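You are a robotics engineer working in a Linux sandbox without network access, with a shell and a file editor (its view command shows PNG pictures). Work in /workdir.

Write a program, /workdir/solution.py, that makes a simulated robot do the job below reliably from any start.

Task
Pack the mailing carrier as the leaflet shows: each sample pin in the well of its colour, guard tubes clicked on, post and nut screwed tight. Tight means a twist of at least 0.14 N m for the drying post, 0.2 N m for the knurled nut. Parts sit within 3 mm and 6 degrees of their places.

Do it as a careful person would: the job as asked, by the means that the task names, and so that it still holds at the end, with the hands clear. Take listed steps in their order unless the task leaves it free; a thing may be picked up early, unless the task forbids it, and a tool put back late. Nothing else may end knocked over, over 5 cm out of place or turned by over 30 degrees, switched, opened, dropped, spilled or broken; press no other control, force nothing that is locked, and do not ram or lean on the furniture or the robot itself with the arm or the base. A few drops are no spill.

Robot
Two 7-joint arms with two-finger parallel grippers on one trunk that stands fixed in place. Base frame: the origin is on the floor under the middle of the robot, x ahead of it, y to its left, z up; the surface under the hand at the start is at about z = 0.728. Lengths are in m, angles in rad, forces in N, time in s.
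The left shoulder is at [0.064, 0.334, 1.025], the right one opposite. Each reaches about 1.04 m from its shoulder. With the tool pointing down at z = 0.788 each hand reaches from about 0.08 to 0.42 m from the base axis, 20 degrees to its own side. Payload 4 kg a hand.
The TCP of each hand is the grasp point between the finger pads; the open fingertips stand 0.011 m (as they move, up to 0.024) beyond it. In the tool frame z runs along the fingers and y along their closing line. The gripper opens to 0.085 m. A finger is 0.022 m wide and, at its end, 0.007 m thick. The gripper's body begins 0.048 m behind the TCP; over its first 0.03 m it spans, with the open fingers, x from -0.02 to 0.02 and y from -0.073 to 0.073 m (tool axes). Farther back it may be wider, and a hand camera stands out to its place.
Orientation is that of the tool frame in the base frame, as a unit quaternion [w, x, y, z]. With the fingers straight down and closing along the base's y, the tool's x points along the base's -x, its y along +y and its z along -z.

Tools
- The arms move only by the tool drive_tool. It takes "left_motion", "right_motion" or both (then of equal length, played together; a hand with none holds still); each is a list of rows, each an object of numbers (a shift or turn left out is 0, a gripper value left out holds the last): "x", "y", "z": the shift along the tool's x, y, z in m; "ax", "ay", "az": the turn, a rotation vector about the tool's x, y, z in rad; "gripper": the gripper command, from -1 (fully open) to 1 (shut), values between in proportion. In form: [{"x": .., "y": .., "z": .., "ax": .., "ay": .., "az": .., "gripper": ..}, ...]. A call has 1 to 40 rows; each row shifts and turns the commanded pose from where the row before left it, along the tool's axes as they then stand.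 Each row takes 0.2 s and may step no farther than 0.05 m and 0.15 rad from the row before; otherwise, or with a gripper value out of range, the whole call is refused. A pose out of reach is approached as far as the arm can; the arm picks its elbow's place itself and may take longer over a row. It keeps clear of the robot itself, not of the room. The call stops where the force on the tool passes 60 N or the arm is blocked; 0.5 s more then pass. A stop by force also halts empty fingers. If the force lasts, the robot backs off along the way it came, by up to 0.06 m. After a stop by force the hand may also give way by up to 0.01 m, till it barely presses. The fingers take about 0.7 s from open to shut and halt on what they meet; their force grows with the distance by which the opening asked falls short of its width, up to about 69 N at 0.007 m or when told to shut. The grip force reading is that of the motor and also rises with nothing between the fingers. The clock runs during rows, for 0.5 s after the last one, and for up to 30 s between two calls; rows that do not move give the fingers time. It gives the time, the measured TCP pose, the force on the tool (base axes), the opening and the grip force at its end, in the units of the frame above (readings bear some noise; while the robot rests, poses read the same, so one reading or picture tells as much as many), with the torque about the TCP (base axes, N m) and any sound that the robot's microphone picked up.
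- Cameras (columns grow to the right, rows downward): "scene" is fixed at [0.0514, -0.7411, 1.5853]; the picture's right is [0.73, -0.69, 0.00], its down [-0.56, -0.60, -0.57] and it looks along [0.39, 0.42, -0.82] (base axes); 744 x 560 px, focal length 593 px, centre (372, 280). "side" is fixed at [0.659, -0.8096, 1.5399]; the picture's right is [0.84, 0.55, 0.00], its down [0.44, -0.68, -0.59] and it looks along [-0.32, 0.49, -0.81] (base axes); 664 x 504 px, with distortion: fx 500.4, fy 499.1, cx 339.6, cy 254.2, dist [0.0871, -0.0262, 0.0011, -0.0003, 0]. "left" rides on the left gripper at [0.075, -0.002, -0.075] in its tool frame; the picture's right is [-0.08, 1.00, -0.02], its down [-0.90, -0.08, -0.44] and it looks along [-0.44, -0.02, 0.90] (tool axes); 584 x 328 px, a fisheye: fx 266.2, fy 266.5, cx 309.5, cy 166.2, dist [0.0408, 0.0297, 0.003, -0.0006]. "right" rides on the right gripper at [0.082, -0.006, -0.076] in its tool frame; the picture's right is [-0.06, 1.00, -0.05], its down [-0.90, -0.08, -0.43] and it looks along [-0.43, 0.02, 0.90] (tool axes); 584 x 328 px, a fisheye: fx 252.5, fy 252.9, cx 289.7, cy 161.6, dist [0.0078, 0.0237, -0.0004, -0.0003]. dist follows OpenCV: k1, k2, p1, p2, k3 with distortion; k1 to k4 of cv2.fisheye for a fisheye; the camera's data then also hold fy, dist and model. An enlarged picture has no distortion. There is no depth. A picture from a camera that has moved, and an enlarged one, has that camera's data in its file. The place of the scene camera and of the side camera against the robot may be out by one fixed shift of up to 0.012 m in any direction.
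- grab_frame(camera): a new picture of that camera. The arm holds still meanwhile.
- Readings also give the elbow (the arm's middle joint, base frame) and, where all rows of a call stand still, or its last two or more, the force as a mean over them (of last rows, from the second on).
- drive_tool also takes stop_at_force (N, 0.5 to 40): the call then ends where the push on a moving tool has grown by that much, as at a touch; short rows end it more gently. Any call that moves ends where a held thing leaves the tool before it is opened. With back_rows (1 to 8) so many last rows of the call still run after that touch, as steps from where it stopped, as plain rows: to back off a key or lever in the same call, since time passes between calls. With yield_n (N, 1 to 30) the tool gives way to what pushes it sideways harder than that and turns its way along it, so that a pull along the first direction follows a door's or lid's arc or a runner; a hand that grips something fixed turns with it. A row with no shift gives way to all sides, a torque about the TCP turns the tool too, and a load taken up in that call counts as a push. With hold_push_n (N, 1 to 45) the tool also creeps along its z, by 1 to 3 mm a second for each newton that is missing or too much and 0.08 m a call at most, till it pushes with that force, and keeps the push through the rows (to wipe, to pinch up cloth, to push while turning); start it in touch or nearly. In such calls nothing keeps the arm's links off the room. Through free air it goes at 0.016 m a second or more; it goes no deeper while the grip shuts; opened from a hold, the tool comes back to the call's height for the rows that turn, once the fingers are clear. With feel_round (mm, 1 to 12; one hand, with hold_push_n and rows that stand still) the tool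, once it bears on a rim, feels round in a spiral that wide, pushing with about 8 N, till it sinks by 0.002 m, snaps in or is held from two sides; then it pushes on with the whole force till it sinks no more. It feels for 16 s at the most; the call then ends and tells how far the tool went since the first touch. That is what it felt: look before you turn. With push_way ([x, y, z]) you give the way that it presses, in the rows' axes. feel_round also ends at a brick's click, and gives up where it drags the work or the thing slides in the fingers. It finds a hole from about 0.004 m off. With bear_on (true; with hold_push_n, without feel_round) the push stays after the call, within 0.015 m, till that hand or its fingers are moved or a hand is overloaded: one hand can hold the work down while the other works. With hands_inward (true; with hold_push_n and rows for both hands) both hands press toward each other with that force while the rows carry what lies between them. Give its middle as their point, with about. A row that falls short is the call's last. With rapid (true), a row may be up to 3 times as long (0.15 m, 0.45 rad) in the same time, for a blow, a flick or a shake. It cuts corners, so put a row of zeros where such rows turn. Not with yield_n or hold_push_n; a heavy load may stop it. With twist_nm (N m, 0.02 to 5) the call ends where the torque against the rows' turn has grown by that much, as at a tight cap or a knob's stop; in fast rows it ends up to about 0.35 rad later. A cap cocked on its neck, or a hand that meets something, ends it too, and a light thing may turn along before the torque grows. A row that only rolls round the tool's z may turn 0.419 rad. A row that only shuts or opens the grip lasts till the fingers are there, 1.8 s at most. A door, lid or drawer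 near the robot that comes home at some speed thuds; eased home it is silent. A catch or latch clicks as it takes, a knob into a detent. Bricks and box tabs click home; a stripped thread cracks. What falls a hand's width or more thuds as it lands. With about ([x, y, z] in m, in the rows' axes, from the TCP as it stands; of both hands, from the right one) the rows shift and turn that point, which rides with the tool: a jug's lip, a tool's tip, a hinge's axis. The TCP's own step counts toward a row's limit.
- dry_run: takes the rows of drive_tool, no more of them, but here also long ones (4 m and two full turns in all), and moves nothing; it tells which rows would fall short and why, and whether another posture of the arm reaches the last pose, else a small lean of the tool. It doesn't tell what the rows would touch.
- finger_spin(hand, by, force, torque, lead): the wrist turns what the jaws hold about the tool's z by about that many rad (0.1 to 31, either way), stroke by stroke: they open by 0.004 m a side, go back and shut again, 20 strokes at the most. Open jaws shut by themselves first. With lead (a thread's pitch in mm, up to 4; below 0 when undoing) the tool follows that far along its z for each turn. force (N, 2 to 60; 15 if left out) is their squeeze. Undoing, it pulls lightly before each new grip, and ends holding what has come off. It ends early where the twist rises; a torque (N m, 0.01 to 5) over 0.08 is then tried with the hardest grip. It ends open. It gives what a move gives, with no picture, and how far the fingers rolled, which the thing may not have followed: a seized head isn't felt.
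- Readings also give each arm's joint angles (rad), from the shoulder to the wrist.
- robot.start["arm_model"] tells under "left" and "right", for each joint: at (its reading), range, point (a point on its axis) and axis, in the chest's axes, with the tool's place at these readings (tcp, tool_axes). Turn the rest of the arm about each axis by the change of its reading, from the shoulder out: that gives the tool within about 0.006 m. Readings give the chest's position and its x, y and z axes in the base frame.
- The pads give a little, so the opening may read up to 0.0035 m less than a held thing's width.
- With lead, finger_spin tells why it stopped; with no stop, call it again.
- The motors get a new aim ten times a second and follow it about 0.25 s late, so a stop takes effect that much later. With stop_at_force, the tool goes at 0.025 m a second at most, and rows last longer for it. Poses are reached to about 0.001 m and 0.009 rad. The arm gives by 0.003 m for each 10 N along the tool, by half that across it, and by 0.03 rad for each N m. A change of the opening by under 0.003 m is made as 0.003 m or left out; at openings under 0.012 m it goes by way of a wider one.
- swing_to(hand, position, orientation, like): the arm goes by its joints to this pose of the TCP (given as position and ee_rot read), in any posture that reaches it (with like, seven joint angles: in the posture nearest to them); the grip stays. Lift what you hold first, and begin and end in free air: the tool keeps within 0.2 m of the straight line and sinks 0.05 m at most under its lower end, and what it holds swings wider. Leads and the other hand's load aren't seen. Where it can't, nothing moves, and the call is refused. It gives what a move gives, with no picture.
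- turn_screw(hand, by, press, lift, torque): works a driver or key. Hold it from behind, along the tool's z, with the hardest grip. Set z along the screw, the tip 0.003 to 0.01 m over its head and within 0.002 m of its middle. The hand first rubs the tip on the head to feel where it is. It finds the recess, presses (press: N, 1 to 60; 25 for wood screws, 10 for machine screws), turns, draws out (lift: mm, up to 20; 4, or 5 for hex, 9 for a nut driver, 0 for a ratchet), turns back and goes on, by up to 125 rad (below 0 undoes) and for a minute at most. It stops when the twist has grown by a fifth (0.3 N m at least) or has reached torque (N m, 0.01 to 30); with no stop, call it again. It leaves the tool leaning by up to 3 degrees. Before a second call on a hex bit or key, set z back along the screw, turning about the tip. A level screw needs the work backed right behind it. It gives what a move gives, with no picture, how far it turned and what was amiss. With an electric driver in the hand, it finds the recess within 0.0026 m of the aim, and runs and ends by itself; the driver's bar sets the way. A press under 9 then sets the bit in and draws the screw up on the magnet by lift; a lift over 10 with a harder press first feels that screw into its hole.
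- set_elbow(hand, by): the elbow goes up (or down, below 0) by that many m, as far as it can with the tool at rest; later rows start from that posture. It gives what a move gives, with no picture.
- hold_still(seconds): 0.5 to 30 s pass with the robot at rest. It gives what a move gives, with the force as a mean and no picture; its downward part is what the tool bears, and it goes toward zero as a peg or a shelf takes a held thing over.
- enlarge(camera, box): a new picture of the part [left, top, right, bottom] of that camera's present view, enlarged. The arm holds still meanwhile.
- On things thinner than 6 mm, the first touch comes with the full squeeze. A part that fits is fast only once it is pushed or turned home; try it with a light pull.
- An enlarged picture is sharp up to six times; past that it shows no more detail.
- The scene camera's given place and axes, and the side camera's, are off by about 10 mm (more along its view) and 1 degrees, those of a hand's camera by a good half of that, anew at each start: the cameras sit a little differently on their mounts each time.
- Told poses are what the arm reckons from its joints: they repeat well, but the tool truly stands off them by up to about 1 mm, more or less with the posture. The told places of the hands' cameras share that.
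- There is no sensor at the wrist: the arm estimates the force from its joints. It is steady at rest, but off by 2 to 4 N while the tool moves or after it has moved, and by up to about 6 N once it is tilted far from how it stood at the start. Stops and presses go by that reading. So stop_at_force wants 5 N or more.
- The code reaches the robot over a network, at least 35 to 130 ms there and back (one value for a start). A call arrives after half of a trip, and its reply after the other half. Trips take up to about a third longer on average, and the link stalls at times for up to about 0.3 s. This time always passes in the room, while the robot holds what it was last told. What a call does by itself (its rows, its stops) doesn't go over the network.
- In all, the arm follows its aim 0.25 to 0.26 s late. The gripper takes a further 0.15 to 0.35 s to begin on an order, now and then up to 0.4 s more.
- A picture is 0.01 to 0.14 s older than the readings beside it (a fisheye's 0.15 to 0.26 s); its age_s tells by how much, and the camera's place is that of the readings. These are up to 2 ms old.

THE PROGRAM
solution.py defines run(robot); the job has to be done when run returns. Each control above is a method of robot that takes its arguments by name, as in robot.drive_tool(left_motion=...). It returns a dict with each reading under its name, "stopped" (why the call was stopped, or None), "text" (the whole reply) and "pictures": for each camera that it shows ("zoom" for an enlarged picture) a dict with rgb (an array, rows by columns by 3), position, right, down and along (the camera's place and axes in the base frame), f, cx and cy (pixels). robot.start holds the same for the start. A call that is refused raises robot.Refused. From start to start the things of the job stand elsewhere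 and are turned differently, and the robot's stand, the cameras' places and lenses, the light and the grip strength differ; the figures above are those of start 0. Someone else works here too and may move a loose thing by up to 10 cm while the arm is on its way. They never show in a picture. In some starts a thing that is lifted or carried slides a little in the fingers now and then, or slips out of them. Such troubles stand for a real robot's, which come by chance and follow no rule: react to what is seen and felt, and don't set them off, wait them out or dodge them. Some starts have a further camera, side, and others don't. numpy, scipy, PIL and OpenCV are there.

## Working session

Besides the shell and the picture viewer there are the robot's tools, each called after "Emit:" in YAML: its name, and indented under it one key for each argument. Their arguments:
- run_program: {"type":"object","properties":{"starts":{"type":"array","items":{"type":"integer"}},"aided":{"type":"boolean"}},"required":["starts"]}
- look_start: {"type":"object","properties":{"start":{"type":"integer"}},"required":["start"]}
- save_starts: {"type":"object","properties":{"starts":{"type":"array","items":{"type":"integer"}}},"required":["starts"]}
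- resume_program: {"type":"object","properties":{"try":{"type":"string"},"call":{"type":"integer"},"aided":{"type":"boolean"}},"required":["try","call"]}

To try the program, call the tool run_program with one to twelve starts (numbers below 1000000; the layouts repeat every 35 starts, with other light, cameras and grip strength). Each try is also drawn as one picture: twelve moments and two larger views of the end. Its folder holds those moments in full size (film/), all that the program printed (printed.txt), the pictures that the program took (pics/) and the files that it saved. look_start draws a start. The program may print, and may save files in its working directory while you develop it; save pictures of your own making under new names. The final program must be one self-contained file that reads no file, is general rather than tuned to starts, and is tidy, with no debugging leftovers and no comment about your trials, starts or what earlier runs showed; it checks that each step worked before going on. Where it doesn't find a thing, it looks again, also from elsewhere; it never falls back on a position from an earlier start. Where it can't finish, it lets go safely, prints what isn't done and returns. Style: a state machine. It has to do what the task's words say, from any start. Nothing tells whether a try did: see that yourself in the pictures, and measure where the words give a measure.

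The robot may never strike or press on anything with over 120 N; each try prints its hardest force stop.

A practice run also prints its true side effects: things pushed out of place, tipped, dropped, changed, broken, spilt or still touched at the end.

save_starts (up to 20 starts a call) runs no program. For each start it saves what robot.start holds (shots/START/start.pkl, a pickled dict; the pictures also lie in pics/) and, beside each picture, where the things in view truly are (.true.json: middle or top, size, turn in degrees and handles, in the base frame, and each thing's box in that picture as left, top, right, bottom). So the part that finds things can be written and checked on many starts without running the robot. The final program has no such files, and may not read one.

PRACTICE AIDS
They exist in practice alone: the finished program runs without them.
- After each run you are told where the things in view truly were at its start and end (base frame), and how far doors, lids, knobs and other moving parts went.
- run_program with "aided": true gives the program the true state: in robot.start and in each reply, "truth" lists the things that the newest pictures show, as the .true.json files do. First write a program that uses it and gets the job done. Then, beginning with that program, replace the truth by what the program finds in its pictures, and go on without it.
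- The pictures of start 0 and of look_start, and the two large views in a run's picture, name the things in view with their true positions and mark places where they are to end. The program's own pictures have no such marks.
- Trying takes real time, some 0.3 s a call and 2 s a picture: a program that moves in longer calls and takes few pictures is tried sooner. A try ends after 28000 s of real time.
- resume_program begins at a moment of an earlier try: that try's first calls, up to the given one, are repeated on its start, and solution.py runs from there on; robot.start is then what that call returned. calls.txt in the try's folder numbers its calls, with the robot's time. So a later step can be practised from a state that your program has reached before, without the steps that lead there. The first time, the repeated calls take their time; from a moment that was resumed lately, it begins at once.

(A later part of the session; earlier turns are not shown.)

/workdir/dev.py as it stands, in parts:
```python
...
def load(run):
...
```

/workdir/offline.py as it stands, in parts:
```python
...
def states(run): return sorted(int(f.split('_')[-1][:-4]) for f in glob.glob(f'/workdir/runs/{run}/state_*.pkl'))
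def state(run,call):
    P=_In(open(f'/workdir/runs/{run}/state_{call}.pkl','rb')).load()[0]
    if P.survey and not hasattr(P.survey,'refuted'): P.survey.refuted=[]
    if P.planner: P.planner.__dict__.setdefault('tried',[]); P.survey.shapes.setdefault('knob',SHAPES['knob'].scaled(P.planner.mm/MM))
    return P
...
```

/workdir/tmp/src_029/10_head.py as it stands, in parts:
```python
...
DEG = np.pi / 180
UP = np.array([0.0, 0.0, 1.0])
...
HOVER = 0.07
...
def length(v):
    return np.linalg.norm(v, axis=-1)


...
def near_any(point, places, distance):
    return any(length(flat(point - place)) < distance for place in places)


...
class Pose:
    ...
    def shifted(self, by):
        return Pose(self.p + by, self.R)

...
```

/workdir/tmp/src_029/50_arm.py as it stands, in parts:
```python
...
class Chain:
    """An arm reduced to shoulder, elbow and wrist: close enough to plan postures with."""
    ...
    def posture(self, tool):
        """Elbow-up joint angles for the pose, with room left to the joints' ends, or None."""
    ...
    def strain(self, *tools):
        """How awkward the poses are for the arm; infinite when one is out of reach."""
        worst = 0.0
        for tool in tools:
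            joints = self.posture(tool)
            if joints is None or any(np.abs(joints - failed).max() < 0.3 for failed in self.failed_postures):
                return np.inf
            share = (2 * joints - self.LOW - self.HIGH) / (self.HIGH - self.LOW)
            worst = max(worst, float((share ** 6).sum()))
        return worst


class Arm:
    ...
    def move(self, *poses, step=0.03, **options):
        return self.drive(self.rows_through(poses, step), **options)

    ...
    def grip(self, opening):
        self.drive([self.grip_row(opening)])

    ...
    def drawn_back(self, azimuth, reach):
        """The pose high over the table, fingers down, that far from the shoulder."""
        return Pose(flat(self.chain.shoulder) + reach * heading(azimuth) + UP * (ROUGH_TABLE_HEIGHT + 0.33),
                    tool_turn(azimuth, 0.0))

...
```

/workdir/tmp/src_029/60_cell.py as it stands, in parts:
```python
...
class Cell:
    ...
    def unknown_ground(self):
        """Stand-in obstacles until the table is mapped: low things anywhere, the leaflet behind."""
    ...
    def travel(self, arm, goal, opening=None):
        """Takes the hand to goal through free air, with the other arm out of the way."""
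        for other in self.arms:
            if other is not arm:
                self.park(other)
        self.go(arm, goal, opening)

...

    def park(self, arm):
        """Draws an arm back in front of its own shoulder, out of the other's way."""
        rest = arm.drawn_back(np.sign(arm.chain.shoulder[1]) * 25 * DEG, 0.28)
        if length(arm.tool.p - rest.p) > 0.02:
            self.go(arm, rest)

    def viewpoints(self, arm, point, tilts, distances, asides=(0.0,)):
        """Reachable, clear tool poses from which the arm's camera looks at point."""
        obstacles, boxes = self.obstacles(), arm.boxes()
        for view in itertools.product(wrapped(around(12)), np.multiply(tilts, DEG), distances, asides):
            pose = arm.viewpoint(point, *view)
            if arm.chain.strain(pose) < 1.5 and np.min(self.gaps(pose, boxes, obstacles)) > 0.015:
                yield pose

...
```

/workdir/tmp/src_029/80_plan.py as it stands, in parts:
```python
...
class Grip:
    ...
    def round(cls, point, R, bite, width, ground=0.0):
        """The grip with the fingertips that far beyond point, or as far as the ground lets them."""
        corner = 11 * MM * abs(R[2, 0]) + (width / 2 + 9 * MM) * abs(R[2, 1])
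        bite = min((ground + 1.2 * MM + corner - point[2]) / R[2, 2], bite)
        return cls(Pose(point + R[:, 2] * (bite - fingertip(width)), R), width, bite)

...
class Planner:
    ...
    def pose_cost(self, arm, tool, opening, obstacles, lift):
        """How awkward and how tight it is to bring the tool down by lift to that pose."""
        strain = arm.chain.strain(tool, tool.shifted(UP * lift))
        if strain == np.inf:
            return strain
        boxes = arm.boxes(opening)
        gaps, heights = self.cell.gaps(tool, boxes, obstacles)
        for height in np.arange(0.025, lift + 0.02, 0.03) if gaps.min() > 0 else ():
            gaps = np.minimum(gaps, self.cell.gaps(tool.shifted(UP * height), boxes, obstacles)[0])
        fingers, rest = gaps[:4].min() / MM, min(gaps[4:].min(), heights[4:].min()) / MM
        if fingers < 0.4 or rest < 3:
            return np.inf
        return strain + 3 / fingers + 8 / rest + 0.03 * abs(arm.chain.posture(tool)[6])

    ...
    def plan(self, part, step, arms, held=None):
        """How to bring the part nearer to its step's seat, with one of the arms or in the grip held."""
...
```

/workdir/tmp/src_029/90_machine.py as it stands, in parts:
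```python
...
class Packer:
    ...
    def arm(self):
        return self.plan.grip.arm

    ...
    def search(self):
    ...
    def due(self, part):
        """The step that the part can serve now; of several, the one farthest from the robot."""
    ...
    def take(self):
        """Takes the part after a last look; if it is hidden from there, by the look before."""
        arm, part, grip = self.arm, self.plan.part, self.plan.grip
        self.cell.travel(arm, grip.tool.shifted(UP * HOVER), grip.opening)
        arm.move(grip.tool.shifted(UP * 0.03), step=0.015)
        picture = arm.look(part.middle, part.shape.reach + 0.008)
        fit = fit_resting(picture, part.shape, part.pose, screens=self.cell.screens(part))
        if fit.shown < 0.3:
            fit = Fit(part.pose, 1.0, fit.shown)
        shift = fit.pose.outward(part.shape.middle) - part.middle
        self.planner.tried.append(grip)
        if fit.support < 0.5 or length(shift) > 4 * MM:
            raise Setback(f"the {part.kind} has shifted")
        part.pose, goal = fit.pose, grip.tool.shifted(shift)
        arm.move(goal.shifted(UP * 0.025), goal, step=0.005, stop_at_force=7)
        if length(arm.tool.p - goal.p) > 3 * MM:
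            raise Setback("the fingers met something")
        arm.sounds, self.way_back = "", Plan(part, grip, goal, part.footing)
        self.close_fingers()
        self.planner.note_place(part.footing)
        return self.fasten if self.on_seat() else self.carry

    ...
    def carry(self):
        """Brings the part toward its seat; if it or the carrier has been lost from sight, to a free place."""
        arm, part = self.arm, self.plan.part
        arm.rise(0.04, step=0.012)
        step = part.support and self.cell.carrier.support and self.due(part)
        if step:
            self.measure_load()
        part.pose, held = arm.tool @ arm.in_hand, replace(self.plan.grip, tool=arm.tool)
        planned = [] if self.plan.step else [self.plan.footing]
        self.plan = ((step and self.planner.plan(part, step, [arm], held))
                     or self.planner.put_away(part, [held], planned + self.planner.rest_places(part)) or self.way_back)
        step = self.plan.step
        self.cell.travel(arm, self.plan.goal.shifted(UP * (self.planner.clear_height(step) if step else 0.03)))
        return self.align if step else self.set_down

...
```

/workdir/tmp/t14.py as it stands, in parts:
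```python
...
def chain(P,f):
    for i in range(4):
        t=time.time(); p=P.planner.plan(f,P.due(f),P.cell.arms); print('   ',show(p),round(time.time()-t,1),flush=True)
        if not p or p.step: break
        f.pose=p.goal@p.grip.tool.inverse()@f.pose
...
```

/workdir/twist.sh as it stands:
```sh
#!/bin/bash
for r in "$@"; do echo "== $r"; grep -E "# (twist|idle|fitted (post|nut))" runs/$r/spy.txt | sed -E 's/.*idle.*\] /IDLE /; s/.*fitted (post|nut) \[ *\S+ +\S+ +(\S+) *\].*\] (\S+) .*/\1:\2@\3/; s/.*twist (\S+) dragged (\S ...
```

```bash
cd /workdir && cat log.py | head -20; cut -c1-170 runs/030_start67/printed.txt | head -8; grep -n "swing_to\|SETBACK" runs/030_start67/spy.txt | cut -c1-150 | head -14
```

```text
import sys,re
# log.py run first last [all]
run,a,b=sys.argv[1],int(sys.argv[2]),int(sys.argv[3]); full=len(sys.argv)>4; n=0
for l in open(f'/workdir/runs/{run}/spy.txt'):
    if l[0].isdigit(): n=int(l.split()[0])
    if a<=n<=b:
        if not full and (' enlarge ' in l or ' hold_still ' in l and not l.rstrip().endswith("']")): continue
        l=re.sub(r"\{'(left|right)_motion': (\d+)",r"{\2",l).replace('drive_tool ','').replace(', ',' ').replace("'",'').replace('np.float64','').replace('np.float32','')
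        l=re.sub(r'(\d\.\d{4})\d+',r'\1',l); l=re.sub(r' +',' ',l); l=re.sub(r'(?<=[ \[-])0\.(?=\d)','.',l)
        if not full: l=re.sub(r' q \[[^\]]*\]','',l)
        print(l.rstrip()[:420])
approach: [436] the tube is not where it was
approach: [456] the arm did not get to its goal
approach: [465] stopped in row 4 (left hand): the arm was blocked (hand on the other arm); the commanded pose is now the measured one
inspect: [470] stopped in row 6 (right hand): the arm was blocked (hand on the other arm); the commanded pose is now the measured one
inspect: [471] stopped in row 4 (left hand): the arm was blocked (hand on the other arm); the commanded pose is now the measured one
inspect: [472] stopped in row 3 (left hand): the arm was blocked (hand on the other arm); the commanded pose is now the measured one
inspect: [473] stopped in row 3 (left hand): the arm was blocked (hand on the other arm); the commanded pose is now the measured one
inspect: [474] stopped in row 3 (left hand): the arm was blocked (hand on the other arm); the commanded pose is now the measured one
615:   # SETBACK the tube is not where it was
654:455 793.5 approach/travel/untangle swing_to l {'position': [0.38173866610997076, 0.06022920393165354, 1.06]} p [0.382, 0.0599, 1.0604] F [-1.0, -1
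656:   # SETBACK the arm did not get to its goal
683:   # SETBACK stopped in row 4 (left hand): the arm was blocked (hand on the other arm); the commanded pose is now the measured one
691:467 swing_to REFUSED it found no way there; nothing moved
692:468 swing_to REFUSED it found no way there; nothing moved
693:469 swing_to REFUSED it found no way there; nothing moved
695:   # SETBACK stopped in row 6 (right hand): the arm was blocked (hand on the other arm); the commanded pose is now the measured one
703:   # SETBACK stopped in row 4 (left hand): the arm was blocked (hand on the other arm); the commanded pose is now the measured one
711:   # SETBACK stopped in row 3 (left hand): the arm was blocked (hand on the other arm); the commanded pose is now the measured one
719:   # SETBACK stopped in row 3 (left hand): the arm was blocked (hand on the other arm); the commanded pose is now the measured one
727:   # SETBACK stopped in row 3 (left hand): the arm was blocked (hand on the other arm); the commanded pose is now the measured one
735:476 swing_to REFUSED it found no way there; nothing moved
736:477 swing_to REFUSED it found no way there; nothing moved
```

```bash
cd /workdir && python3 log.py 030_start34 683 706 | cut -c1-210
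```

```text
 # plan tube None [ 706. -178. 738.] [ .9 .25 -.36] right tilt 0 w 34 cost 1.0 27.1 to [.476 -.042 .749] cpu 3.38
 # plan tube None [ 784. -281. 738.] [ .95 .12 -.29] right tilt 18 w 34 cost 3.6 30.5 to [.472 -.045 .747] cpu 3.48
685 1364.6 inspect/look_down/travel r {7} p [.3989 -.0273 .9193] F [-.5 .4 .2] M [-.1 -.14 -.05] w .0852 .1
 # plan tube None [ 706. -178. 738.] [ .9 .25 -.36] right tilt 0 w 34 cost 1.1 27.2 to [.476 -.042 .749] cpu 3.99
 # plan tube None [ 784. -281. 738.] [ .95 .12 -.29] right tilt 18 w 34 cost 3.7 30.7 to [.472 -.045 .747] cpu 3.81
 # STATE approach
688 1377.4 state/approach/travel r {10} p [.7083 -.1766 .8252] F [-1.4 2.2 -.4] M [-.37 -.13 -.03] w .0343 .0
 # fit approach pic 237 sup .44 shown 1.0 moved [ .31 -.27 .64] deg .31
 # fit approach pic 237 sup .5 shown 1.0 moved [-1.5 .96 -3.17] deg .61
 # fit approach pic 237 sup .89 shown 1.0 moved [ 1.13 -.05 .67] deg .52
 # plan tube None [ 707. -178. 739.] [ .9 .25 -.35] right tilt 0 w 34 cost .9 27.3 to [.527 -.217 .75] cpu 3.54
691 1383.1 take/travel r {1} p [.7101 -.1769 .826] F [-1.8 2.2 -.1] M [-.43 -.14 -.03] w .0343 .1
692 1384.3 take r {3} p [.71 -.1767 .7862] F [-1.3 1.0 -.1] M [-.23 -.07 .05] w .0343 .0
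 # fit take pic 238 sup .54 shown 1.0 moved [-.15 -.17 -.75] deg .7
 # fit take pic 238 sup .95 shown 1.0 moved [-.55 -.27 -.62] deg 2.16
695 1387.6 take r {7 stop_at_force: 7} p [.7097 -.177 .7549] F [-.3 .4 1.3] M [-.1 .08 -.09] w .0343 .1
696 1389.5 take/close_fingers/grip r {1} p [.7095 -.1775 .7553] F [-.3 .4 .8] M [-.06 .0 -.08] w .0224 27.7
697 1391.5 carry/rise r {4} p [.7089 -.1776 .7952] F [-1.4 .7 -.1] M [-.13 -.08 -.01] w .0224 32.7
 # fit measure_load pic 239 sup .86 shown .84 moved [.34 .17 .72] deg .29
 # plan tube None [ 706. -179. 778.] [ .89 .25 -.39] right tilt 0 w 34 cost .9 27.1 to [.476 -.043 .749] cpu 3.36
 # SETBACK a pose is out of the arms reach
 # STATE recover
700 1397.5 state/recover/rise r {4} p [.7095 -.1775 .8355] F [.5 1.2 -.9] M [-.21 .12 -.09] w .0224 33.3
701 1398.9 carry/rise r {4} p [.7092 -.1776 .8755] F [-1.2 .8 .2] M [-.19 -.15 .1] w .0224 32.8
 # fit measure_load pic 240 sup .85 shown .86 moved [-.29 -.06 .47] deg .15
 # plan tube None [ 706. -179. 858.] [ .89 .25 -.38] right tilt 0 w 34 cost .9 27.1 to [.476 -.043 .749] cpu 3.44
 # SETBACK a pose is out of the arms reach
 # STATE recover
704 1405.0 state/recover/rise r {4} p [.7092 -.1776 .9152] F [-.9 .8 .1] M [-.09 -.06 .0] w .0224 33.0
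705 1406.4 carry/rise r {4} p [.7091 -.1776 .9553] F [-1.2 1.1 -.2] M [-.2 -.16 -.07] w .0224 33.4
```

```bash
cd /workdir && python3 log.py 030_start67 425 471 all | grep -v " enlarge \| hold_still " | sed -E 's/ F \[[^]]*\] M \[[^]]*\]//' | cut -c1-260 | grep -v "# fit" | head -120
```

```text
426 624.4 look_down/travel/park r {10} p [.3143 -.4487 1.0605] w .0851 .1 q [.3 -.1 .7 1.9 .1 1.3 -.1]
427 625.3 travel/park/lift_elbow set_elbow r {by: .3} p [.3142 -.4487 1.0605] w .0851 .0 q [.3 -.1 .7 1.9 .1 1.3 -.1] [right hand out of reach approached as far as the arm can: row 1]
428 631.3 inspect/look_down/travel l {27} p [.3473 -.416 .9241] w .0851 .0 q [.9 1.1 -.4 .7 -.0 1.0 .8]
 # scan pic 152 gone [(nu (309 -600 748) .0)] new [(tu (306 -424 748) .5) (nu (266 -468 751) .5) (nu (238 -536 752) .52)] missing 0
 # plan tube None [ 295. -508. 753.] [-.96 .27 0. ] left tilt -29 w 35 cost 6.4 19.0 to [.355 -.218 .765] cpu .18
 # plan tube None [ 578. -344. 746.] [-.7 .71 0. ] right tilt 0 w 46 cost 1.0 25.9 to [.344 -.03 .76] cpu 4.47
 # plan tube None [ 306. -424. 748.] [.38 .92 0. ] left tilt -29 w 35 cost 4.6 17.4 to [.352 -.218 .765] cpu .2
 # plan tube None [ 388. -595. 744.] [ .05 1. -0. ] right tilt 0 w 46 cost .9 25.9 to [.344 -.03 .76] cpu 3.15
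 # plan tube None [ 461. -627. 744.] [.79 .61 0. ] right tilt 0 w 35 cost 1.8 26.5 to [.346 -.028 .761] cpu 3.07
 # plan tube None [ 354. -659. 744.] [ .86 -.51 0. ] right tilt 0 w 35 cost .8 25.6 to [.346 -.028 .761] cpu 3.26
431 654.7 inspect/look_down/travel l {5} p [.3054 -.3808 .9265] w .0851 .0 q [1.2 1.0 -.1 .6 .1 1.2 -.1]
 # scan pic 153 gone [(nu (266 -468 751) .5)] new [] missing 0
 # plan tube None [ 305. -424. 748.] [ .39 .92 -0. ] left tilt -29 w 35 cost 4.6 17.4 to [.352 -.218 .765] cpu .18
 # plan tube None [ 295. -508. 753.] [-.96 .27 0. ] left tilt -29 w 35 cost 5.3 18.0 to [.355 -.218 .765] cpu .23
 # plan tube None [ 578. -344. 746.] [-.7 .71 0. ] right tilt 0 w 46 cost 1.0 25.9 to [.344 -.03 .76] cpu 4.33
 # plan tube None [ 388. -595. 744.] [ .05 1. -0. ] right tilt 0 w 46 cost .9 25.9 to [.344 -.03 .76] cpu 3.21
 # plan tube None [ 461. -627. 744.] [.79 .61 0. ] right tilt 0 w 35 cost 1.8 26.5 to [.346 -.028 .761] cpu 3.29
 # plan tube None [ 354. -659. 744.] [ .86 -.51 0. ] right tilt 0 w 35 cost .8 25.6 to [.346 -.028 .761] cpu 3.39
 # STATE approach
434 678.0 state/approach/travel l {17} p [.2955 -.4074 .8556] w .0353 .0 q [1.3 .9 .1 1.1 -.4 .6 -1.9]
 # SETBACK the tube is not where it was
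 # STATE recover
437 682.0 state/recover/rise l {4} p [.2955 -.4072 .8973] w .0353 .1 q [1.3 .9 .2 1.1 -.4 .7 -2.0]
 # plan tube None [ 578. -344. 746.] [-.7 .71 0. ] right tilt 0 w 46 cost 1.0 25.9 to [.344 -.03 .76] cpu 4.51
 # plan tube None [ 295. -508. 753.] [-.96 .27 0. ] left tilt -29 w 35 cost 5.3 18.0 to [.355 -.218 .765] cpu .23
 # plan tube None [ 388. -595. 744.] [ .05 1. -0. ] right tilt 0 w 46 cost .9 25.9 to [.344 -.03 .76] cpu 3.4
 # plan tube None [ 461. -627. 744.] [.79 .61 0. ] right tilt 0 w 35 cost 1.8 26.5 to [.346 -.028 .761] cpu 3.55
 # plan tube None [ 354. -659. 744.] [ .86 -.51 0. ] right tilt 0 w 35 cost .8 25.6 to [.346 -.028 .761] cpu 3.22
438 700.9 inspect/look_down/travel l {16} p [.3502 -.1747 .9447] w .0851 .2 q [.9 .6 -.3 1.5 .2 .9 -.1]
 # scan pic 155 gone [(tu (305 -424 748) .0)] new [] missing 0
 # plan tube None [ 578. -344. 746.] [-.7 .71 0. ] right tilt 0 w 46 cost 1.0 25.9 to [.344 -.03 .76] cpu 5.14
 # plan tube None [ 295. -508. 753.] [-.96 .27 0. ] left tilt -29 w 35 cost 5.2 17.8 to [.355 -.218 .765] cpu .28
 # plan tube None [ 388. -595. 744.] [ .05 1. -0. ] right tilt 0 w 46 cost .9 25.9 to [.344 -.03 .76] cpu 3.62
 # plan tube None [ 461. -627. 744.] [.79 .61 0. ] right tilt 0 w 35 cost 1.8 26.5 to [.346 -.028 .761] cpu 3.89
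 # plan tube None [ 354. -659. 744.] [ .86 -.51 0. ] right tilt 0 w 35 cost .8 25.6 to [.346 -.028 .761] cpu 3.78
441 734.0 inspect/look_down/travel l {7} p [.3495 -.4163 .926] w .0851 .1 q [.9 1.1 -.6 .7 .2 1.0 .7]
442 736.0 look_down/travel/lift_elbow set_elbow l {by: .3} p [.3486 -.4164 .9258] w .0851 .1 q [1.0 1.0 -.1 .7 -.4 1.0 .9] [left hand out of reach approached as far as the arm can: row 1]
 # scan pic 156 gone [(nu (238 -536 752) .52)] new [(nu (238 -536 752) .0)] missing 1
445 748.6 look_down/travel/park l {27} p [.302 .434 1.1131] w .0851 .1 q [.4 -.2 .6 1.8 .2 1.5 -.3]
446 749.5 travel/park/lift_elbow set_elbow l {by: .3} p [.3021 .434 1.113] w .0851 .1 q [.4 -.2 .6 1.8 .2 1.5 -.3] [left hand out of reach approached as far as the arm can: row 1]
447 753.1 inspect/look_down/travel r {15} p [.2813 -.4979 .9341] w .0851 .0 q [.3 .2 .8 2.1 .1 1.0 -2.0]
448 754.0 look_down/travel/lift_elbow set_elbow r {by: .3} p [.2813 -.4979 .9342] w .0851 .1 q [.3 .2 .8 2.1 .1 1.0 -2.0] [right hand out of reach approached as far as the arm can: row 1]
 # scan pic 157 gone [(nu (238 -536 752) .0)] new [(nu (310 -599 751) .86)] missing 0
 # plan tube None [ 296. -507. 752.] [-.96 .26 0. ] left tilt -29 w 35 cost 5.8 18.5 to [.355 -.218 .765] cpu .23
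 # plan tube None [ 578. -344. 746.] [-.7 .71 0. ] right tilt 0 w 46 cost .9 26.4 to [.344 -.03 .76] cpu 4.61
 # plan tube None [ 388. -595. 744.] [ .06 1. -0. ] right tilt 0 w 46 cost .8 26.4 to [.344 -.03 .76] cpu 3.28
 # plan tube None [ 461. -627. 744.] [.79 .61 0. ] right tilt 0 w 35 cost 1.8 27.1 to [.346 -.028 .761] cpu 3.36
 # plan tube None [ 354. -659. 744.] [ .86 -.51 0. ] right tilt 0 w 35 cost .8 26.2 to [.346 -.028 .761] cpu 3.07
 # STATE approach
451 779.2 approach/travel/park r {15} p [.3135 -.4481 1.0603] w .0851 .1 q [.2 -.1 .6 1.9 .1 1.3 -.1]
452 780.1 travel/park/lift_elbow set_elbow r {by: .3} p [.3135 -.4485 1.0601] w .0851 .1 q [.2 -.1 .6 1.9 .1 1.3 -.1] [right hand out of reach approached as far as the arm can: row 1]
453 786.9 state/approach/travel l {31} p [.2919 -.4923 .8473] w .0347 .1 q [1.4 1.3 -.2 .4 .7 1.0 1.7] [left hand out of reach approached as far as the arm can: row 31 (row 31: the arm would meet the other arm; short by .011 m and .035 rad)]
454 787.9 untangle/rise l {7} p [.2909 -.4927 .8693] w .0347 .0 q [1.4 1.3 -.2 .4 .7 1.1 1.7] [left hand out of reach approached as far as the arm can: row 1 (row 1: the arm would meet the other arm; short by .004 m and .0 rad)]
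455 793.5 approach/travel/untangle swing_to l {position: [.3817 .0602 1.06]} p [.382 .0599 1.0604] w .0347 .1 q [.7 .3 .0 1.5 -.0 1.4 .0]
456 798.3 state/approach/travel l {20} p [.2889 -.4928 .847] w .0347 .1 q [1.4 1.3 -.3 .4 .7 1.0 1.7] [left hand out of reach approached as far as the arm can: row 20 (row 20: the arm would meet the other arm; short by .008 m and .035 rad)]
 # SETBACK the arm did not get to its goal
 # STATE recover
457 799.5 state/recover/rise l {4} p [.2885 -.4926 .8686] w .0347 .0 q [1.4 1.3 -.3 .4 .7 1.1 1.7] [left hand out of reach approached as far as the arm can: row 3 (row 3: the arm would meet the other arm; short by .009 m and .0 rad)]
 # plan tube None [ 578. -344. 746.] [-.7 .71 0. ] right tilt 0 w 46 cost 1.0 25.9 to [.344 -.03 .76] cpu 4.22
 # plan tube None [ 296. -507. 752.] [-.96 .26 0. ] left tilt -27 w 35 cost 6.0 18.8 to [.353 -.215 .766] cpu .18
 # plan tube None [ 388. -595. 744.] [ .06 1. -0. ] right tilt 0 w 46 cost .9 25.9 to [.344 -.03 .76] cpu 3.19
 # plan tube None [ 461. -627. 744.] [.79 .61 0. ] right tilt 0 w 35 cost 1.8 26.5 to [.346 -.028 .761] cpu 2.95
 # plan tube None [ 354. -659. 744.] [ .86 -.51 0. ] right tilt 0 w 35 cost .8 25.6 to [.346 -.028 .761] cpu 2.83
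458 816.1 inspect/look_down/travel l {13} p [.3697 -.1748 .9447] w .0851 .0 q [.8 .6 -.3 1.4 .1 .9 .6]
 # plan tube None [ 578. -344. 746.] [-.7 .71 0. ] right tilt 0 w 46 cost 1.0 25.9 to [.344 -.03 .76] cpu 3.92
 # plan tube None [ 296. -507. 752.] [-.96 .26 0. ] left tilt -27 w 35 cost 6.0 18.8 to [.353 -.215 .766] cpu .17
 # plan tube None [ 388. -595. 744.] [ .06 1. -0. ] right tilt 0 w 46 cost .9 25.9 to [.344 -.03 .76] cpu 2.76
 # plan tube None [ 461. -627. 744.] [.79 .61 0. ] right tilt 0 w 35 cost 1.8 26.5 to [.346 -.028 .761] cpu 2.83
 # plan tube None [ 354. -659. 744.] [ .86 -.51 0. ] right tilt 0 w 35 cost .8 25.6 to [.346 -.028 .761] cpu 3.12
461 832.7 inspect/look_down/travel l {7} p [.3492 -.4159 .9254] w .0851 .1 q [.9 1.1 -.5 .7 -.0 1.0 .8]
 # plan tube None [ 295. -508. 753.] [-.96 .27 0. ] left tilt -27 w 35 cost 5.9 18.7 to [.353 -.215 .766] cpu .17
 # plan tube None [ 578. -344. 746.] [-.7 .71 0. ] right tilt 0 w 46 cost 1.0 25.9 to [.344 -.03 .76] cpu 4.61
 # plan tube None [ 388. -595. 744.] [ .06 1. -0. ] right tilt 0 w 46 cost .9 25.9 to [.344 -.03 .76] cpu 3.52
 # plan tube None [ 461. -627. 744.] [.79 .61 0. ] right tilt 0 w 35 cost 1.8 26.5 to [.346 -.028 .761] cpu 3.3
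 # plan tube None [ 354. -659. 744.] [ .86 -.51 0. ] right tilt 0 w 35 cost .8 25.6 to [.346 -.028 .761] cpu 3.56
 # STATE approach
464 855.9 state/approach/travel l {13} p [.3561 -.4213 .925] w .0356 .1 q [.9 1.1 -.5 .6 .0 1.0 .9] [left hand out of reach approached as far as the arm can: row 3 (row 3: the arm would meet the other arm; short by .009 m and .14 rad)]
465 861.5 untangle/rise l {4} p [.3677 -.4439 .9228] w .0356 .1 q [1.0 1.4 -1.9 .3 1.5 1.4 .7] [stops so far: 1 stopped in row 4 (left hand): the arm was blocked (hand on the other arm); the commanded pose is now the measured one]
 # SETBACK stopped in row 4 (left hand): the arm was blocked (hand on the other arm); the commanded pose is now the measured one
 # STATE recover
 # plan tube None [ 578. -344. 746.] [-.7 .71 0. ] right tilt 0 w 46 cost 1.0 25.9 to [.344 -.03 .76] cpu 4.61
 # plan tube None [ 295. -508. 753.] [-.96 .27 0. ] left tilt -27 w 35 cost 5.9 18.7 to [.353 -.215 .766] cpu .19
 # plan tube None [ 388. -595. 744.] [ .06 1. -0. ] right tilt 0 w 46 cost .9 25.9 to [.344 -.03 .76] cpu 3.38
 # plan tube None [ 461. -627. 744.] [.79 .61 0. ] right tilt 0 w 35 cost 1.8 26.5 to [.346 -.028 .761] cpu 3.62
 # plan tube None [ 354. -659. 744.] [ .86 -.51 0. ] right tilt 0 w 35 cost .8 25.6 to [.346 -.028 .761] cpu 3.56
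466 878.6 untangle/rise l {4} p [.3723 -.4412 .9292] w .0356 .0 q [1.1 1.4 -1.9 .0 1.5 1.4 .8] [left hand out of reach approached as far as the arm can: row 2 (row 2: joint 4 at its end (1 is at the shoulder); short by .028 m and .0 rad) stops so far: 1]
467 swing_to REFUSED it found no way there; nothing moved
468 swing_to REFUSED it found no way there; nothing moved
469 swing_to REFUSED it found no way there; nothing moved
470 880.9 inspect/look_down/travel l {12} p [.2818 -.4292 .9392] w .0848 .2 q [.8 1.4 -1.9 .8 1.5 1.3 .7] [stops so far: 2 stopped in row 6 (right hand): the arm was blocked (hand on the other arm); the commanded pose is now the measured one]
 # SETBACK stopped in row 6 (right hand): the arm was blocked (hand on the other arm); the commanded pose is now the measured one
 # STATE recover
 # plan tube None [ 578. -344. 746.] [-.7 .71 0. ] right tilt 0 w 46 cost 1.0 25.9 to [.344 -.03 .76] cpu 4.46
 # plan tube None [ 295. -508. 753.] [-.96 .27 0. ] left tilt -27 w 35 cost 6.0 18.8 to [.353 -.215 .766] cpu .18
 # plan tube None [ 388. -595. 744.] [ .06 1. -0. ] right tilt 0 w 46 cost .9 25.9 to [.344 -.03 .76] cpu 3.2
 # plan tube None [ 461. -627. 744.] [.79 .61 0. ] right tilt 0 w 35 cost 1.8 26.5 to [.346 -.028 .761] cpu 3.57
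 # plan tube None [ 354. -659. 744.] [ .86 -.51 0. ] right tilt 0 w 35 cost .8 25.6 to [.346 -.028 .761] cpu 3.32
471 897.5 untangle/rise l {4} p [.2773 -.4266 .9445] w .0848 .0 q [.8 1.4 -1.9 .7 1.5 1.3 .7] [stops so far: 3 stopped in row 4 (left hand): the arm was blocked (hand on the other arm); the commanded pose is now the measured one]
 # SETBACK stopped in row 4 (left hand): the arm was blocked (hand on the other arm); the commanded pose is now the measured one
 # STATE recover
 # plan tube None [ 578. -344. 746.] [-.7 .71 0. ] right tilt 0 w 46 cost 1.0 25.9 to [.344 -.03 .76] cpu 4.84
 # plan tube None [ 295. -508. 753.] [-.96 .27 0. ] left tilt -27 w 35 cost 6.0 18.8 to [.353 -.215 .766] cpu .19
 # plan tube None [ 388. -595. 744.] [ .06 1. -0. ] right tilt 0 w 46 cost .9 25.9 to [.344 -.03 .76] cpu 3.36
 # plan tube None [ 461. -627. 744.] [.79 .61 0. ] right tilt 0 w 35 cost 1.8 26.5 to [.346 -.028 .761] cpu 3.78
 # plan tube None [ 354. -659. 744.] [ .86 -.51 0. ] right tilt 0 w 35 cost .8 25.7 to [.346 -.028 .761] cpu 3.45
```

View /workdir/runs/030_start67/film.png

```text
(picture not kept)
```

```bash
cd /workdir && grep -c "other arm\|meet the" runs/0[12]*/spy.txt runs/030*/spy.txt | grep -v ":0"; grep -ho "the arm would meet [a-z' ]*" runs/*/spy.txt | sort | uniq -c; python3 - <<'E'
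import re,glob,numpy as np
res=[]
for f in glob.glob('/workdir/runs/02[5-7]*/spy.txt')+glob.glob('/workdir/runs/030*/spy.txt'):
    a=b=9
    for l in open(f):
        m=re.search(r'drive_tool ([lr]) .*? p \[([-\d.e]+), ([-\d.e]+),',l)
        if m:
            s=-1 if m[1]=='l' else 1; x,y=float(m[2]),float(m[3])
            a=min(a,np.hypot(x-.314,y-s*.448)); b=min(b,np.hypot(x-.06,y-s*.33))
    res.append((round(float(a),2),round(float(b),2),f.split('/')[-2]))
print(sorted(res)[:12]); print(sorted(res,key=lambda r:r[1])[:6])
E
cat > tmp/u.py <<'E'
exec(open('/workdir/offline.py').read())
P=state('030_start34',699); ch=P.arm.chain; g=P.plan.goal; print(g.p,g.axis,P.plan is P.way_back)
lo,hi=Chain.LOW,Chain.HIGH
for h in (0,.01,.02,.03,.05,.07):
    Chain.LOW,Chain.HIGH=lo,hi; ok=ch.posture(g.shifted(UP*h)) is not None
    Chain.LOW,Chain.HIGH=lo-1,hi+1; print(h,ok,ch.posture(g.shifted(UP*h)))
print(pickle.load(open('shots/34/start.pkl','rb'))['arm_model']['right']['range'])
E
python3 tmp/u.py; grep -n "def near_any" -A4 src/10_head.py; grep -n "HOVER =\|LEAFLET_HEIGHT =" src/*.py
```

```text
runs/011_start0/spy.txt:11
runs/011_start10/spy.txt:7
runs/011_start11/spy.txt:1
runs/030_start67/spy.txt:39
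     10 the arm would meet the other arm
     20 the arm would meet the robot's body
[(0.04, 0.13, '030_start67'), (0.13, 0.26, '027_start117'), (0.13, 0.28, '030_start59'), (0.14, 0.32, '030_start24'), (0.15, 0.24, '026_start105'), (0.16, 0.24, '025_start82'), (0.16, 0.28, '027_start122'), (0.16, 0.29, '025_start87'), (0.18, 0.32, '025_start89'), (0.18, 0.33, '027_start124'), (0.19, 0.15, '026_start109'), (0.22, 0.2, '026_start115')]
[(0.04, 0.13, '030_start67'), (0.19, 0.15, '026_start109'), (0.24, 0.18, '030_start66'), (0.22, 0.2, '026_start115'), (0.3, 0.2, '027_start118'), (0.34, 0.22, '027_start123')]
[ 0.476 -0.043  0.749] [ 0.316  0.23  -0.921] False
0 True [ 0.598  0.751 -0.     2.076  0.138 -0.087 -0.106]
0.01 True [ 0.598  0.725 -0.     2.074  0.199 -0.06  -0.168]
0.02 True [ 0.598  0.699 -0.     2.072  0.361 -0.034 -0.33 ]
0.03 False None
0.05 True [ 0.598  0.625 -0.     2.061 -0.215  0.056  0.246]
0.07 True [ 0.598  0.578 -0.     2.049 -0.104  0.114  0.135]
[[-3.05433, 3.05433], [-2.19911, 2.19911], [-3.05433, 3.05433], [0.03491, 2.53073], [-3.05433, 3.05433], [-2.04204, 2.04204], [-3.05433, 3.05433]]
47:def near_any(point, places, distance):
48-    return any(length(flat(point - place)) < distance for place in places)
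49-
50-
51-def heading(azimuth):
src/10_head.py:22:LEAFLET_HEIGHT = 0.27
src/10_head.py:24:HOVER = 0.07
```

```bash
cd /workdir && python3 - <<'E'
def sub(p,a,b):
    s=open(p).read(); assert s.count(a)==1,(p,a,s.count(a)); open(p,'w').write(s.replace(a,b))
sub('src/10_head.py','HOVER = 0.07\n','HOVER, LOW_HOVER = 0.07, 0.03\n')
sub('src/80_plan.py','arm.chain.strain(tool, tool.shifted(UP * lift))','arm.chain.strain(tool, tool.shifted(UP * lift), tool.shifted(UP * LOW_HOVER))')
m='src/90_machine.py'
sub(m,'arm.move(grip.tool.shifted(UP * 0.03), step=0.015)','arm.move(grip.tool.shifted(UP * LOW_HOVER), step=0.015)')
sub(m,'if step else 0.03)))','if step else LOW_HOVER)))')
c='src/60_cell.py'; s=open(c).read()
sub(c,'                self.park(other)\n','                self.park(other, goal.p)\n')
sub(c,s[s.index('    def park(self, arm):'):s.index('        if length(arm.tool.p - rest.p) > 0.02:')],'''    def park(self, arm, *needed):
        """Draws an arm back before its own shoulder; farther aside if the other hand is, or needs to be, there."""
        taken = [*needed, *(other.tool.p for other in self.arms if other is not arm)]
        rests = [arm.drawn_back(np.sign(arm.chain.shoulder[1]) * aside * DEG, 0.28) for aside in (25, 50, 80)]
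        rest = next((rest for rest in rests if not near_any(rest.p, taken, ELBOW_ROOM)), rests[-1])
''')
sub('src/10_head.py','HOVER, LOW_HOVER = 0.07, 0.03\n','HOVER, LOW_HOVER = 0.07, 0.03\nELBOW_ROOM = 0.25  # how far a hand keeps from the other hand and shoulder\n')
sub('src/50_arm.py','''        """How awkward the poses are for the arm; infinite when one is out of reach."""
        worst = 0.0
        for tool in tools:
            joints = self.posture(tool)
''','''        """How awkward the poses are for the arm; infinite when one is out of reach or by the other shoulder."""
        worst = 0.0
        for tool in tools:
            joints = None if near_any(tool.p, [self.shoulder * [1, -1, 1]], ELBOW_ROOM) else self.posture(tool)
''')
E
sed -n 15,30p src/10_head.py; ./twist.sh 030_start{24,28,30,59,61,62,65,66,68,69} | cut -c1-330
```

```text
from scipy.spatial import cKDTree
from scipy.spatial.transform import Rotation

MM = 1e-3
DEG = np.pi / 180
UP = np.array([0.0, 0.0, 1.0])
ROUGH_TABLE_HEIGHT = 0.73
LEAFLET_HEIGHT = 0.27
WIDE_OPEN = 0.085
HOVER, LOW_HOVER = 0.07, 0.03
ELBOW_ROOM = 0.25  # how far a hand keeps from the other hand and shoulder


class Setback(Exception):
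    """A step did not work; the state machine decides what to do about it."""

== 030_start24
4.35@55 3.83@55 3.2@55 2.64@55 2.06@55 1.55@55 0.92@55 0.79@55 IDLE 0.04 T0.08 T0.15 T0.02 T0.04 T-0.04 T0.12 T-0.01 T0.08 T-0.02 T0.05 T0.07 T-0.06 T0.08 T0.42 0.17@55 n6.11@55 n5.5@55 n4.87@55 n4.13@55 n3.78@55 n3.02@55 n2.38@55 n1.89@55 n1.2@55 n0.48@55 n0.66@55 IDLE 0.03 T0.14 T0.08 T-0.01 T-0.12 T0.17 T-0.01 T0.23 T0.03 T0.
== 030_start28
4.25@36 3.56@35 2.7@35 2.23@35 1.6@35 1.53@35 IDLE 0.05 T-0.03 T0.02 T-0.02 T-0.02 T0.01 T-0.03 T-0.07 T0.06 T0.03 T-0.02 T-0.1 T0.03 T0.03 T0.12 0.9@34 T0.0 T0.02 T-0.04 T0.03 T-0.06 T-0.06 T0.02 T0.06 T0.02 T-0.01 T-0.03 T-0.02 T-0.01 T0.03 0.19@34 T-0.16 T0.08 T0.12 T0.09 T0.11(d8.07,p14) T0.23(d12.15,p23) 0.16@13 n7.64@13 n6
== 030_start30
3.37@12 2.8@12 2.29@12 1.72@12 0.98@12 1.28@12 IDLE -0.01 T0.01 T-0.04 T0.12 T0.15 T-0.01 T0.11 T0.02 T0.16 T0.07 T0.08 T0.04 T-0.05 T-0.09 T0.05 T0.01 0.3@12 T-0.02 T0.02 T0.11 T0.05 T0.1 T0.14 T0.14 T0.15 T-0.04 T0.15 T0.12 T-0.05 T0.04 T-0.05 -0.34@11 T0.2 T0.34(d4.92,p14) T0.5(d5.66,p23) -0.16@0 n7.55@0 n7.21@-0 n6.17@-0 n5.
== 030_start59
4.24@55 3.57@55 3.07@55 2.52@55 1.88@55 1.23@55 0.69@55 0.57@55 IDLE 0.01 T-0.0 T0.01 T0.12 T0.02 T-0.0 T0.08 T-0.11 T0.08 T0.08 T0.12 T-0.08 T0.01 T0.04 T0.13 T0.09 -0.04@55 T0.42 -0.48@55 n6.04@55 n5.28@55 n4.79@55 n4.27@55 n3.56@55 n3.04@55 n2.63@55 n1.6@55 n1.12@55 n0.74@55 n0.65@55 IDLE -0.01 T0.02 T0.01 T-0.04 T0.04 T0.08 
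== 030_start61
4.02@20 3.37@20 2.74@20 2.05@20 1.56@20 0.78@20 0.8@20 IDLE -0.02 T-0.06 T-0.02 T0.01 T0.03 T0.04 T0.03 T-0.07 T-0.04 T0.02 T-0.01 T0.03 T0.03 T0.07 T0.04 0.21@20 T-0.09 T0.12 T0.17 T0.23 T0.54 -0.12@19 n5.87@19 n5.19@19 n4.51@19 n3.78@19 n3.19@19 n2.56@19 n1.91@19 n1.19@19 n1.34@19 n0.56@19 n0.04@19 IDLE 0.03 T0.08 T-0.05 T0.01
== 030_start62
3.85@27 3.27@27 2.76@27 1.97@27 1.57@27 0.98@27 0.81@27 IDLE -0.02 T0.0 T0.1 T0.05 T0.03 T-0.12 T0.01 T0.14 T0.07 T0.34 T0.14 T-0.11 T0.13 T0.09 T-0.07 T-0.04 0.16@27 T0.09 T0.13 T0.37(d12.34,p14) T0.42(d3.86,p23) -0.22@11 n6.33@10 n5.58@9 n5.06@9 n4.57@9 n4.02@9 n3.45@9 n2.66@9 n2.@9 n1.35@9 n1.35@9 IDLE -0.05 T0.0 T0.05 T-0.16
== 030_start65
3.7@12 3.25@12 2.69@12 2.15@12 1.5@12 0.86@12 0.81@11 IDLE -0.01 T0.1 T0.05 T-0.01 T-0.07 T-0.02 T-0.07 T0.03 T0.05 T0.06 T0.01 T-0.05 T-0.02 T0.06 T0.0 T0.06 0.3@11 T0.13 T0.17 T0.29 T0.41(d6.19,p14) -0.01@4 n7.68@4 n6.67@3 n6.05@2 n5.53@2 n5.89@1 n5.07@1 n4.63@1 n4.24@1 n3.84@1 n3.36@0 n2.97@0 n2.23@-1 n2.39@-1 n1.39@-1 n1.38@
== 030_start66
4.78@43 4.18@43 3.6@43 3.09@43 2.52@43 1.83@43 1.2@43 0.76@43 0.72@43 IDLE 0.07 T0.06 T0.12 T-0.15 T-0.12 T-0.12 T-0.11 T0.01 T0.04 T0.1 T-0.02 T-0.06 T0.15 T0.19 T0.15 T0.42(d2.1,p14) 0.11@41 n7.78@41 n6.93@41 n6.58@41 n5.92@40 n5.41@40 n4.84@40 n4.07@40 n3.71@38 n3.24@38 n2.6@38 n1.93@38 n1.36@38 n1.3@38 IDLE 0.02 T0.03 T0.07 
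== 030_start68
3.84@23 3.3@23 2.79@21 2.19@21 1.53@21 1.43@20 IDLE 0.03 T0.03 T0.01 T0.04 T0.02 T0.03 T-0.07 T0.02 T0.09 T0.1 T-0.07 T0.0 T-0.04 T-0.09 T0.05 T-0.04 0.87@20 T0.08 T-0.13 T-0.03 T0.01 T-0.05 T-0.04 T0.14 T-0.05 T0.02 T0.02 T0.1 T0.15 T0.36(d3.2,p14) T0.53(d3.9,p23) 0.26@12 n8.22@13 n7.6@13 n7.22@13 n6.52@13 n6.14@13 n5.35@13 n4.
== 030_start69
4.51@38 3.92@38 3.82@38 3.22@38 2.85@38 2.2@38 2.1@38 1.46@38 0.93@38 1.1@38 IDLE -0.01 T-0.05 T0.07 T-0.0 T-0.04 T-0.12 T-0.06 T-0.17 T-0.11 T-0.17 0.79@38 T0.09 T-0.05 T0.12 T0.1 T-0.06 T0.01 T-0.06 T-0.05 T-0.08 T-0.06 0.27@38 T-0.04 T0.19 T0.29 T0.42 0.52@38 n8.15@38 n8.17@38 n7.53@38 n7.29@38 n6.92@38 n6.47@38 n6.15@38 n5.5
```

```bash
cd /workdir && ./twist.sh 030_start{24,28,30,59,61,62,65,66,68,69} | python3 -c "
import sys
for l in sys.stdin:
    l=l.strip(); print(l if l.startswith('==') else '   ...'+l[-170:])"; grep "fitted nut" runs/030_start28/spy.txt | awk '{print $NF}' | tr '\n' ' '; cat > tmp/u.py <<'E'
exec(open('/workdir/offline.py').read())
for run,call in (('030_start34',699),('030_start67',450)):
    P=state(run,max(s for s in states(run) if s<=call)); cell=P.cell; arm=P.arm
    if arm.load:
        part=P.plan.part; p=P.planner.plan(part,P.due(part),[arm],replace(P.plan.grip,tool=arm.tool))
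        print(run,'low hover reachable',arm.chain.posture(p.goal.shifted(UP*LOW_HOVER)) is not None)
    else:
        cell.go=lambda a,g,o=None: print(' go',a.side,g.p,a.chain.posture(g))
        cell.travel(arm,P.plan.grip.tool.shifted(UP*HOVER))
        cell.parts=[]; cell.clutter=cell.unknown_ground()
        for a in cell.arms: print(a.side,'calibration views',len(list(cell.viewpoints(a,cell.carrier.middle,(-25,-5,15,35),(0.23,0.3,0.4),(-0.3,0.3)))))
E
echo; python3 tmp/u.py
```

```text
== 030_start24
   ...89@55 n1.2@55 n0.48@55 n0.66@55 IDLE 0.03 T0.14 T0.08 T-0.01 T-0.12 T0.17 T-0.01 T0.23 T0.03 T0.12 T0.05 T0.16 T0.14 T-0.0 T0.07 T0.09 n0.03@55 T0.23 T0.45 T0.54 n0.37@55
== 030_start28
   ...T0.05 T0.04 T0.21 T-0.03 T0.16(d3.64,p14) T0.38(d2.12,p23) T0.08(d0.29,p23) n0.11@3 T0.14(d10.02,p18) T0.11(d0.07,p27) n0.03@-6 T0.11(d5.1,p22) T0.21(d8.46,p31) n0.13@-20
== 030_start30
   ...0.12 T0.04 T0.08 T-0.01 T-0.02 T0.03 T-0.1 T-0.25 n0.38@-8 T0.1 T0.08 T0.12 T0.02 T0.21 T0.02(d0.57,p14) T0.11 T0.31 T0.17(d1.16,p14) n0.33@-12 T0.47(d3.15,p14) n2.04@-15
== 030_start59
   ...8 T0.06 T0.12 T-0.02 T0.04 T-0.02 T-0.1 T0.06 T0.11 T-0.02 T0.02 n0.18@55 T0.06 T0.29 T0.4 T0.02 T0.2(d0.63,p14) T0.44 T-0.24 T-0.26 T0.22 T0.42 T0.42(d0.81,p14) n0.77@56
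== 030_start61
   ...51@19 n3.78@19 n3.19@19 n2.56@19 n1.91@19 n1.19@19 n1.34@19 n0.56@19 n0.04@19 IDLE 0.03 T0.08 T-0.05 T0.01 T-0.04 T0.06 T0.03 T0.01 T0.29 T0.13 T0.29 T0.41 T0.47 n0.63@19
== 030_start62
   ... T-0.02 T0.05 T-0.03 T0.06 T-0.15 T0.1 T-0.1 T0.0 T-0.1 T0.07 T0.07 T0.17 T0.14 n0.43@9 T0.19 T0.07 T0.26 T0.23(d0.57,p14) T0.23(d2.74,p14) T0.42 T0.47(d1.65,p14) n0.42@4
== 030_start65
   ...) T-0.1 T0.02 T0.25 T0.08 T-0.08 T-0.01 n0.6@-1 T-0.09 T0.14 T-0.09 T0.04 T0.15 T0.28 T0.14 T0.15(d2.36,p14) T0.25 T0.29 n1.2@-4 T0.42(d1.55,p14) T0.43(d1.61,p14) n1.2@-7
== 030_start66
   ...0.03 T0.01 T-0.12 T-0.04 T-0.02 T0.11 T0.07 T0.36 n0.09@37 T0.24 T0.2 T0.17(d2.03,p14) T0.22(d2.44,p14) T0.04 T-0.08(d1.68,p14) T0.01(d0.81,p14) T0.57(d1.21,p14) n0.88@29
== 030_start68
   ... T0.04 T0.04 T0.02 T-0.03 T-0.07 n0.81@12 T-0.02 T0.13 T0.0 T-0.03 T0.16 T0.22 T0.36 T0.2 T0.25(d0.52,p14) T0.26(d0.55,p14) T0.38(d1.01,p14) T0.38 T0.38(d2.26,p14) n0.3@7
== 030_start69
   ...@38 n1.53@38 n0.99@38 n1.06@37 IDLE -0.07 T-0.02 T0.05 T0.02 T0.06 T0.1 T-0.06 T0.05 T0.05 T0.1 T0.2 n0.67@37 T0.2 T0.24 T0.22 T0.19 T0.08 T0.35 T0.2 T0.42 T0.38 n1.39@37
0.6 0.59 0.6 0.62 0.61 0.6 0.59 0.6 0.59 0.6 0.61 0.6 0.6 0.61 0.58 0.61 
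030_start34 low hover reachable True
 go right [ 0.109 -0.606  1.06 ] [-1.396 -0.06  -0.     1.873  0.     1.329  0.   ]
 go left [ 0.282 -0.497  0.843] [1.44  1.296 0.    0.4   0.441 1.015 1.736]
right calibration views 112
left calibration views 37
```

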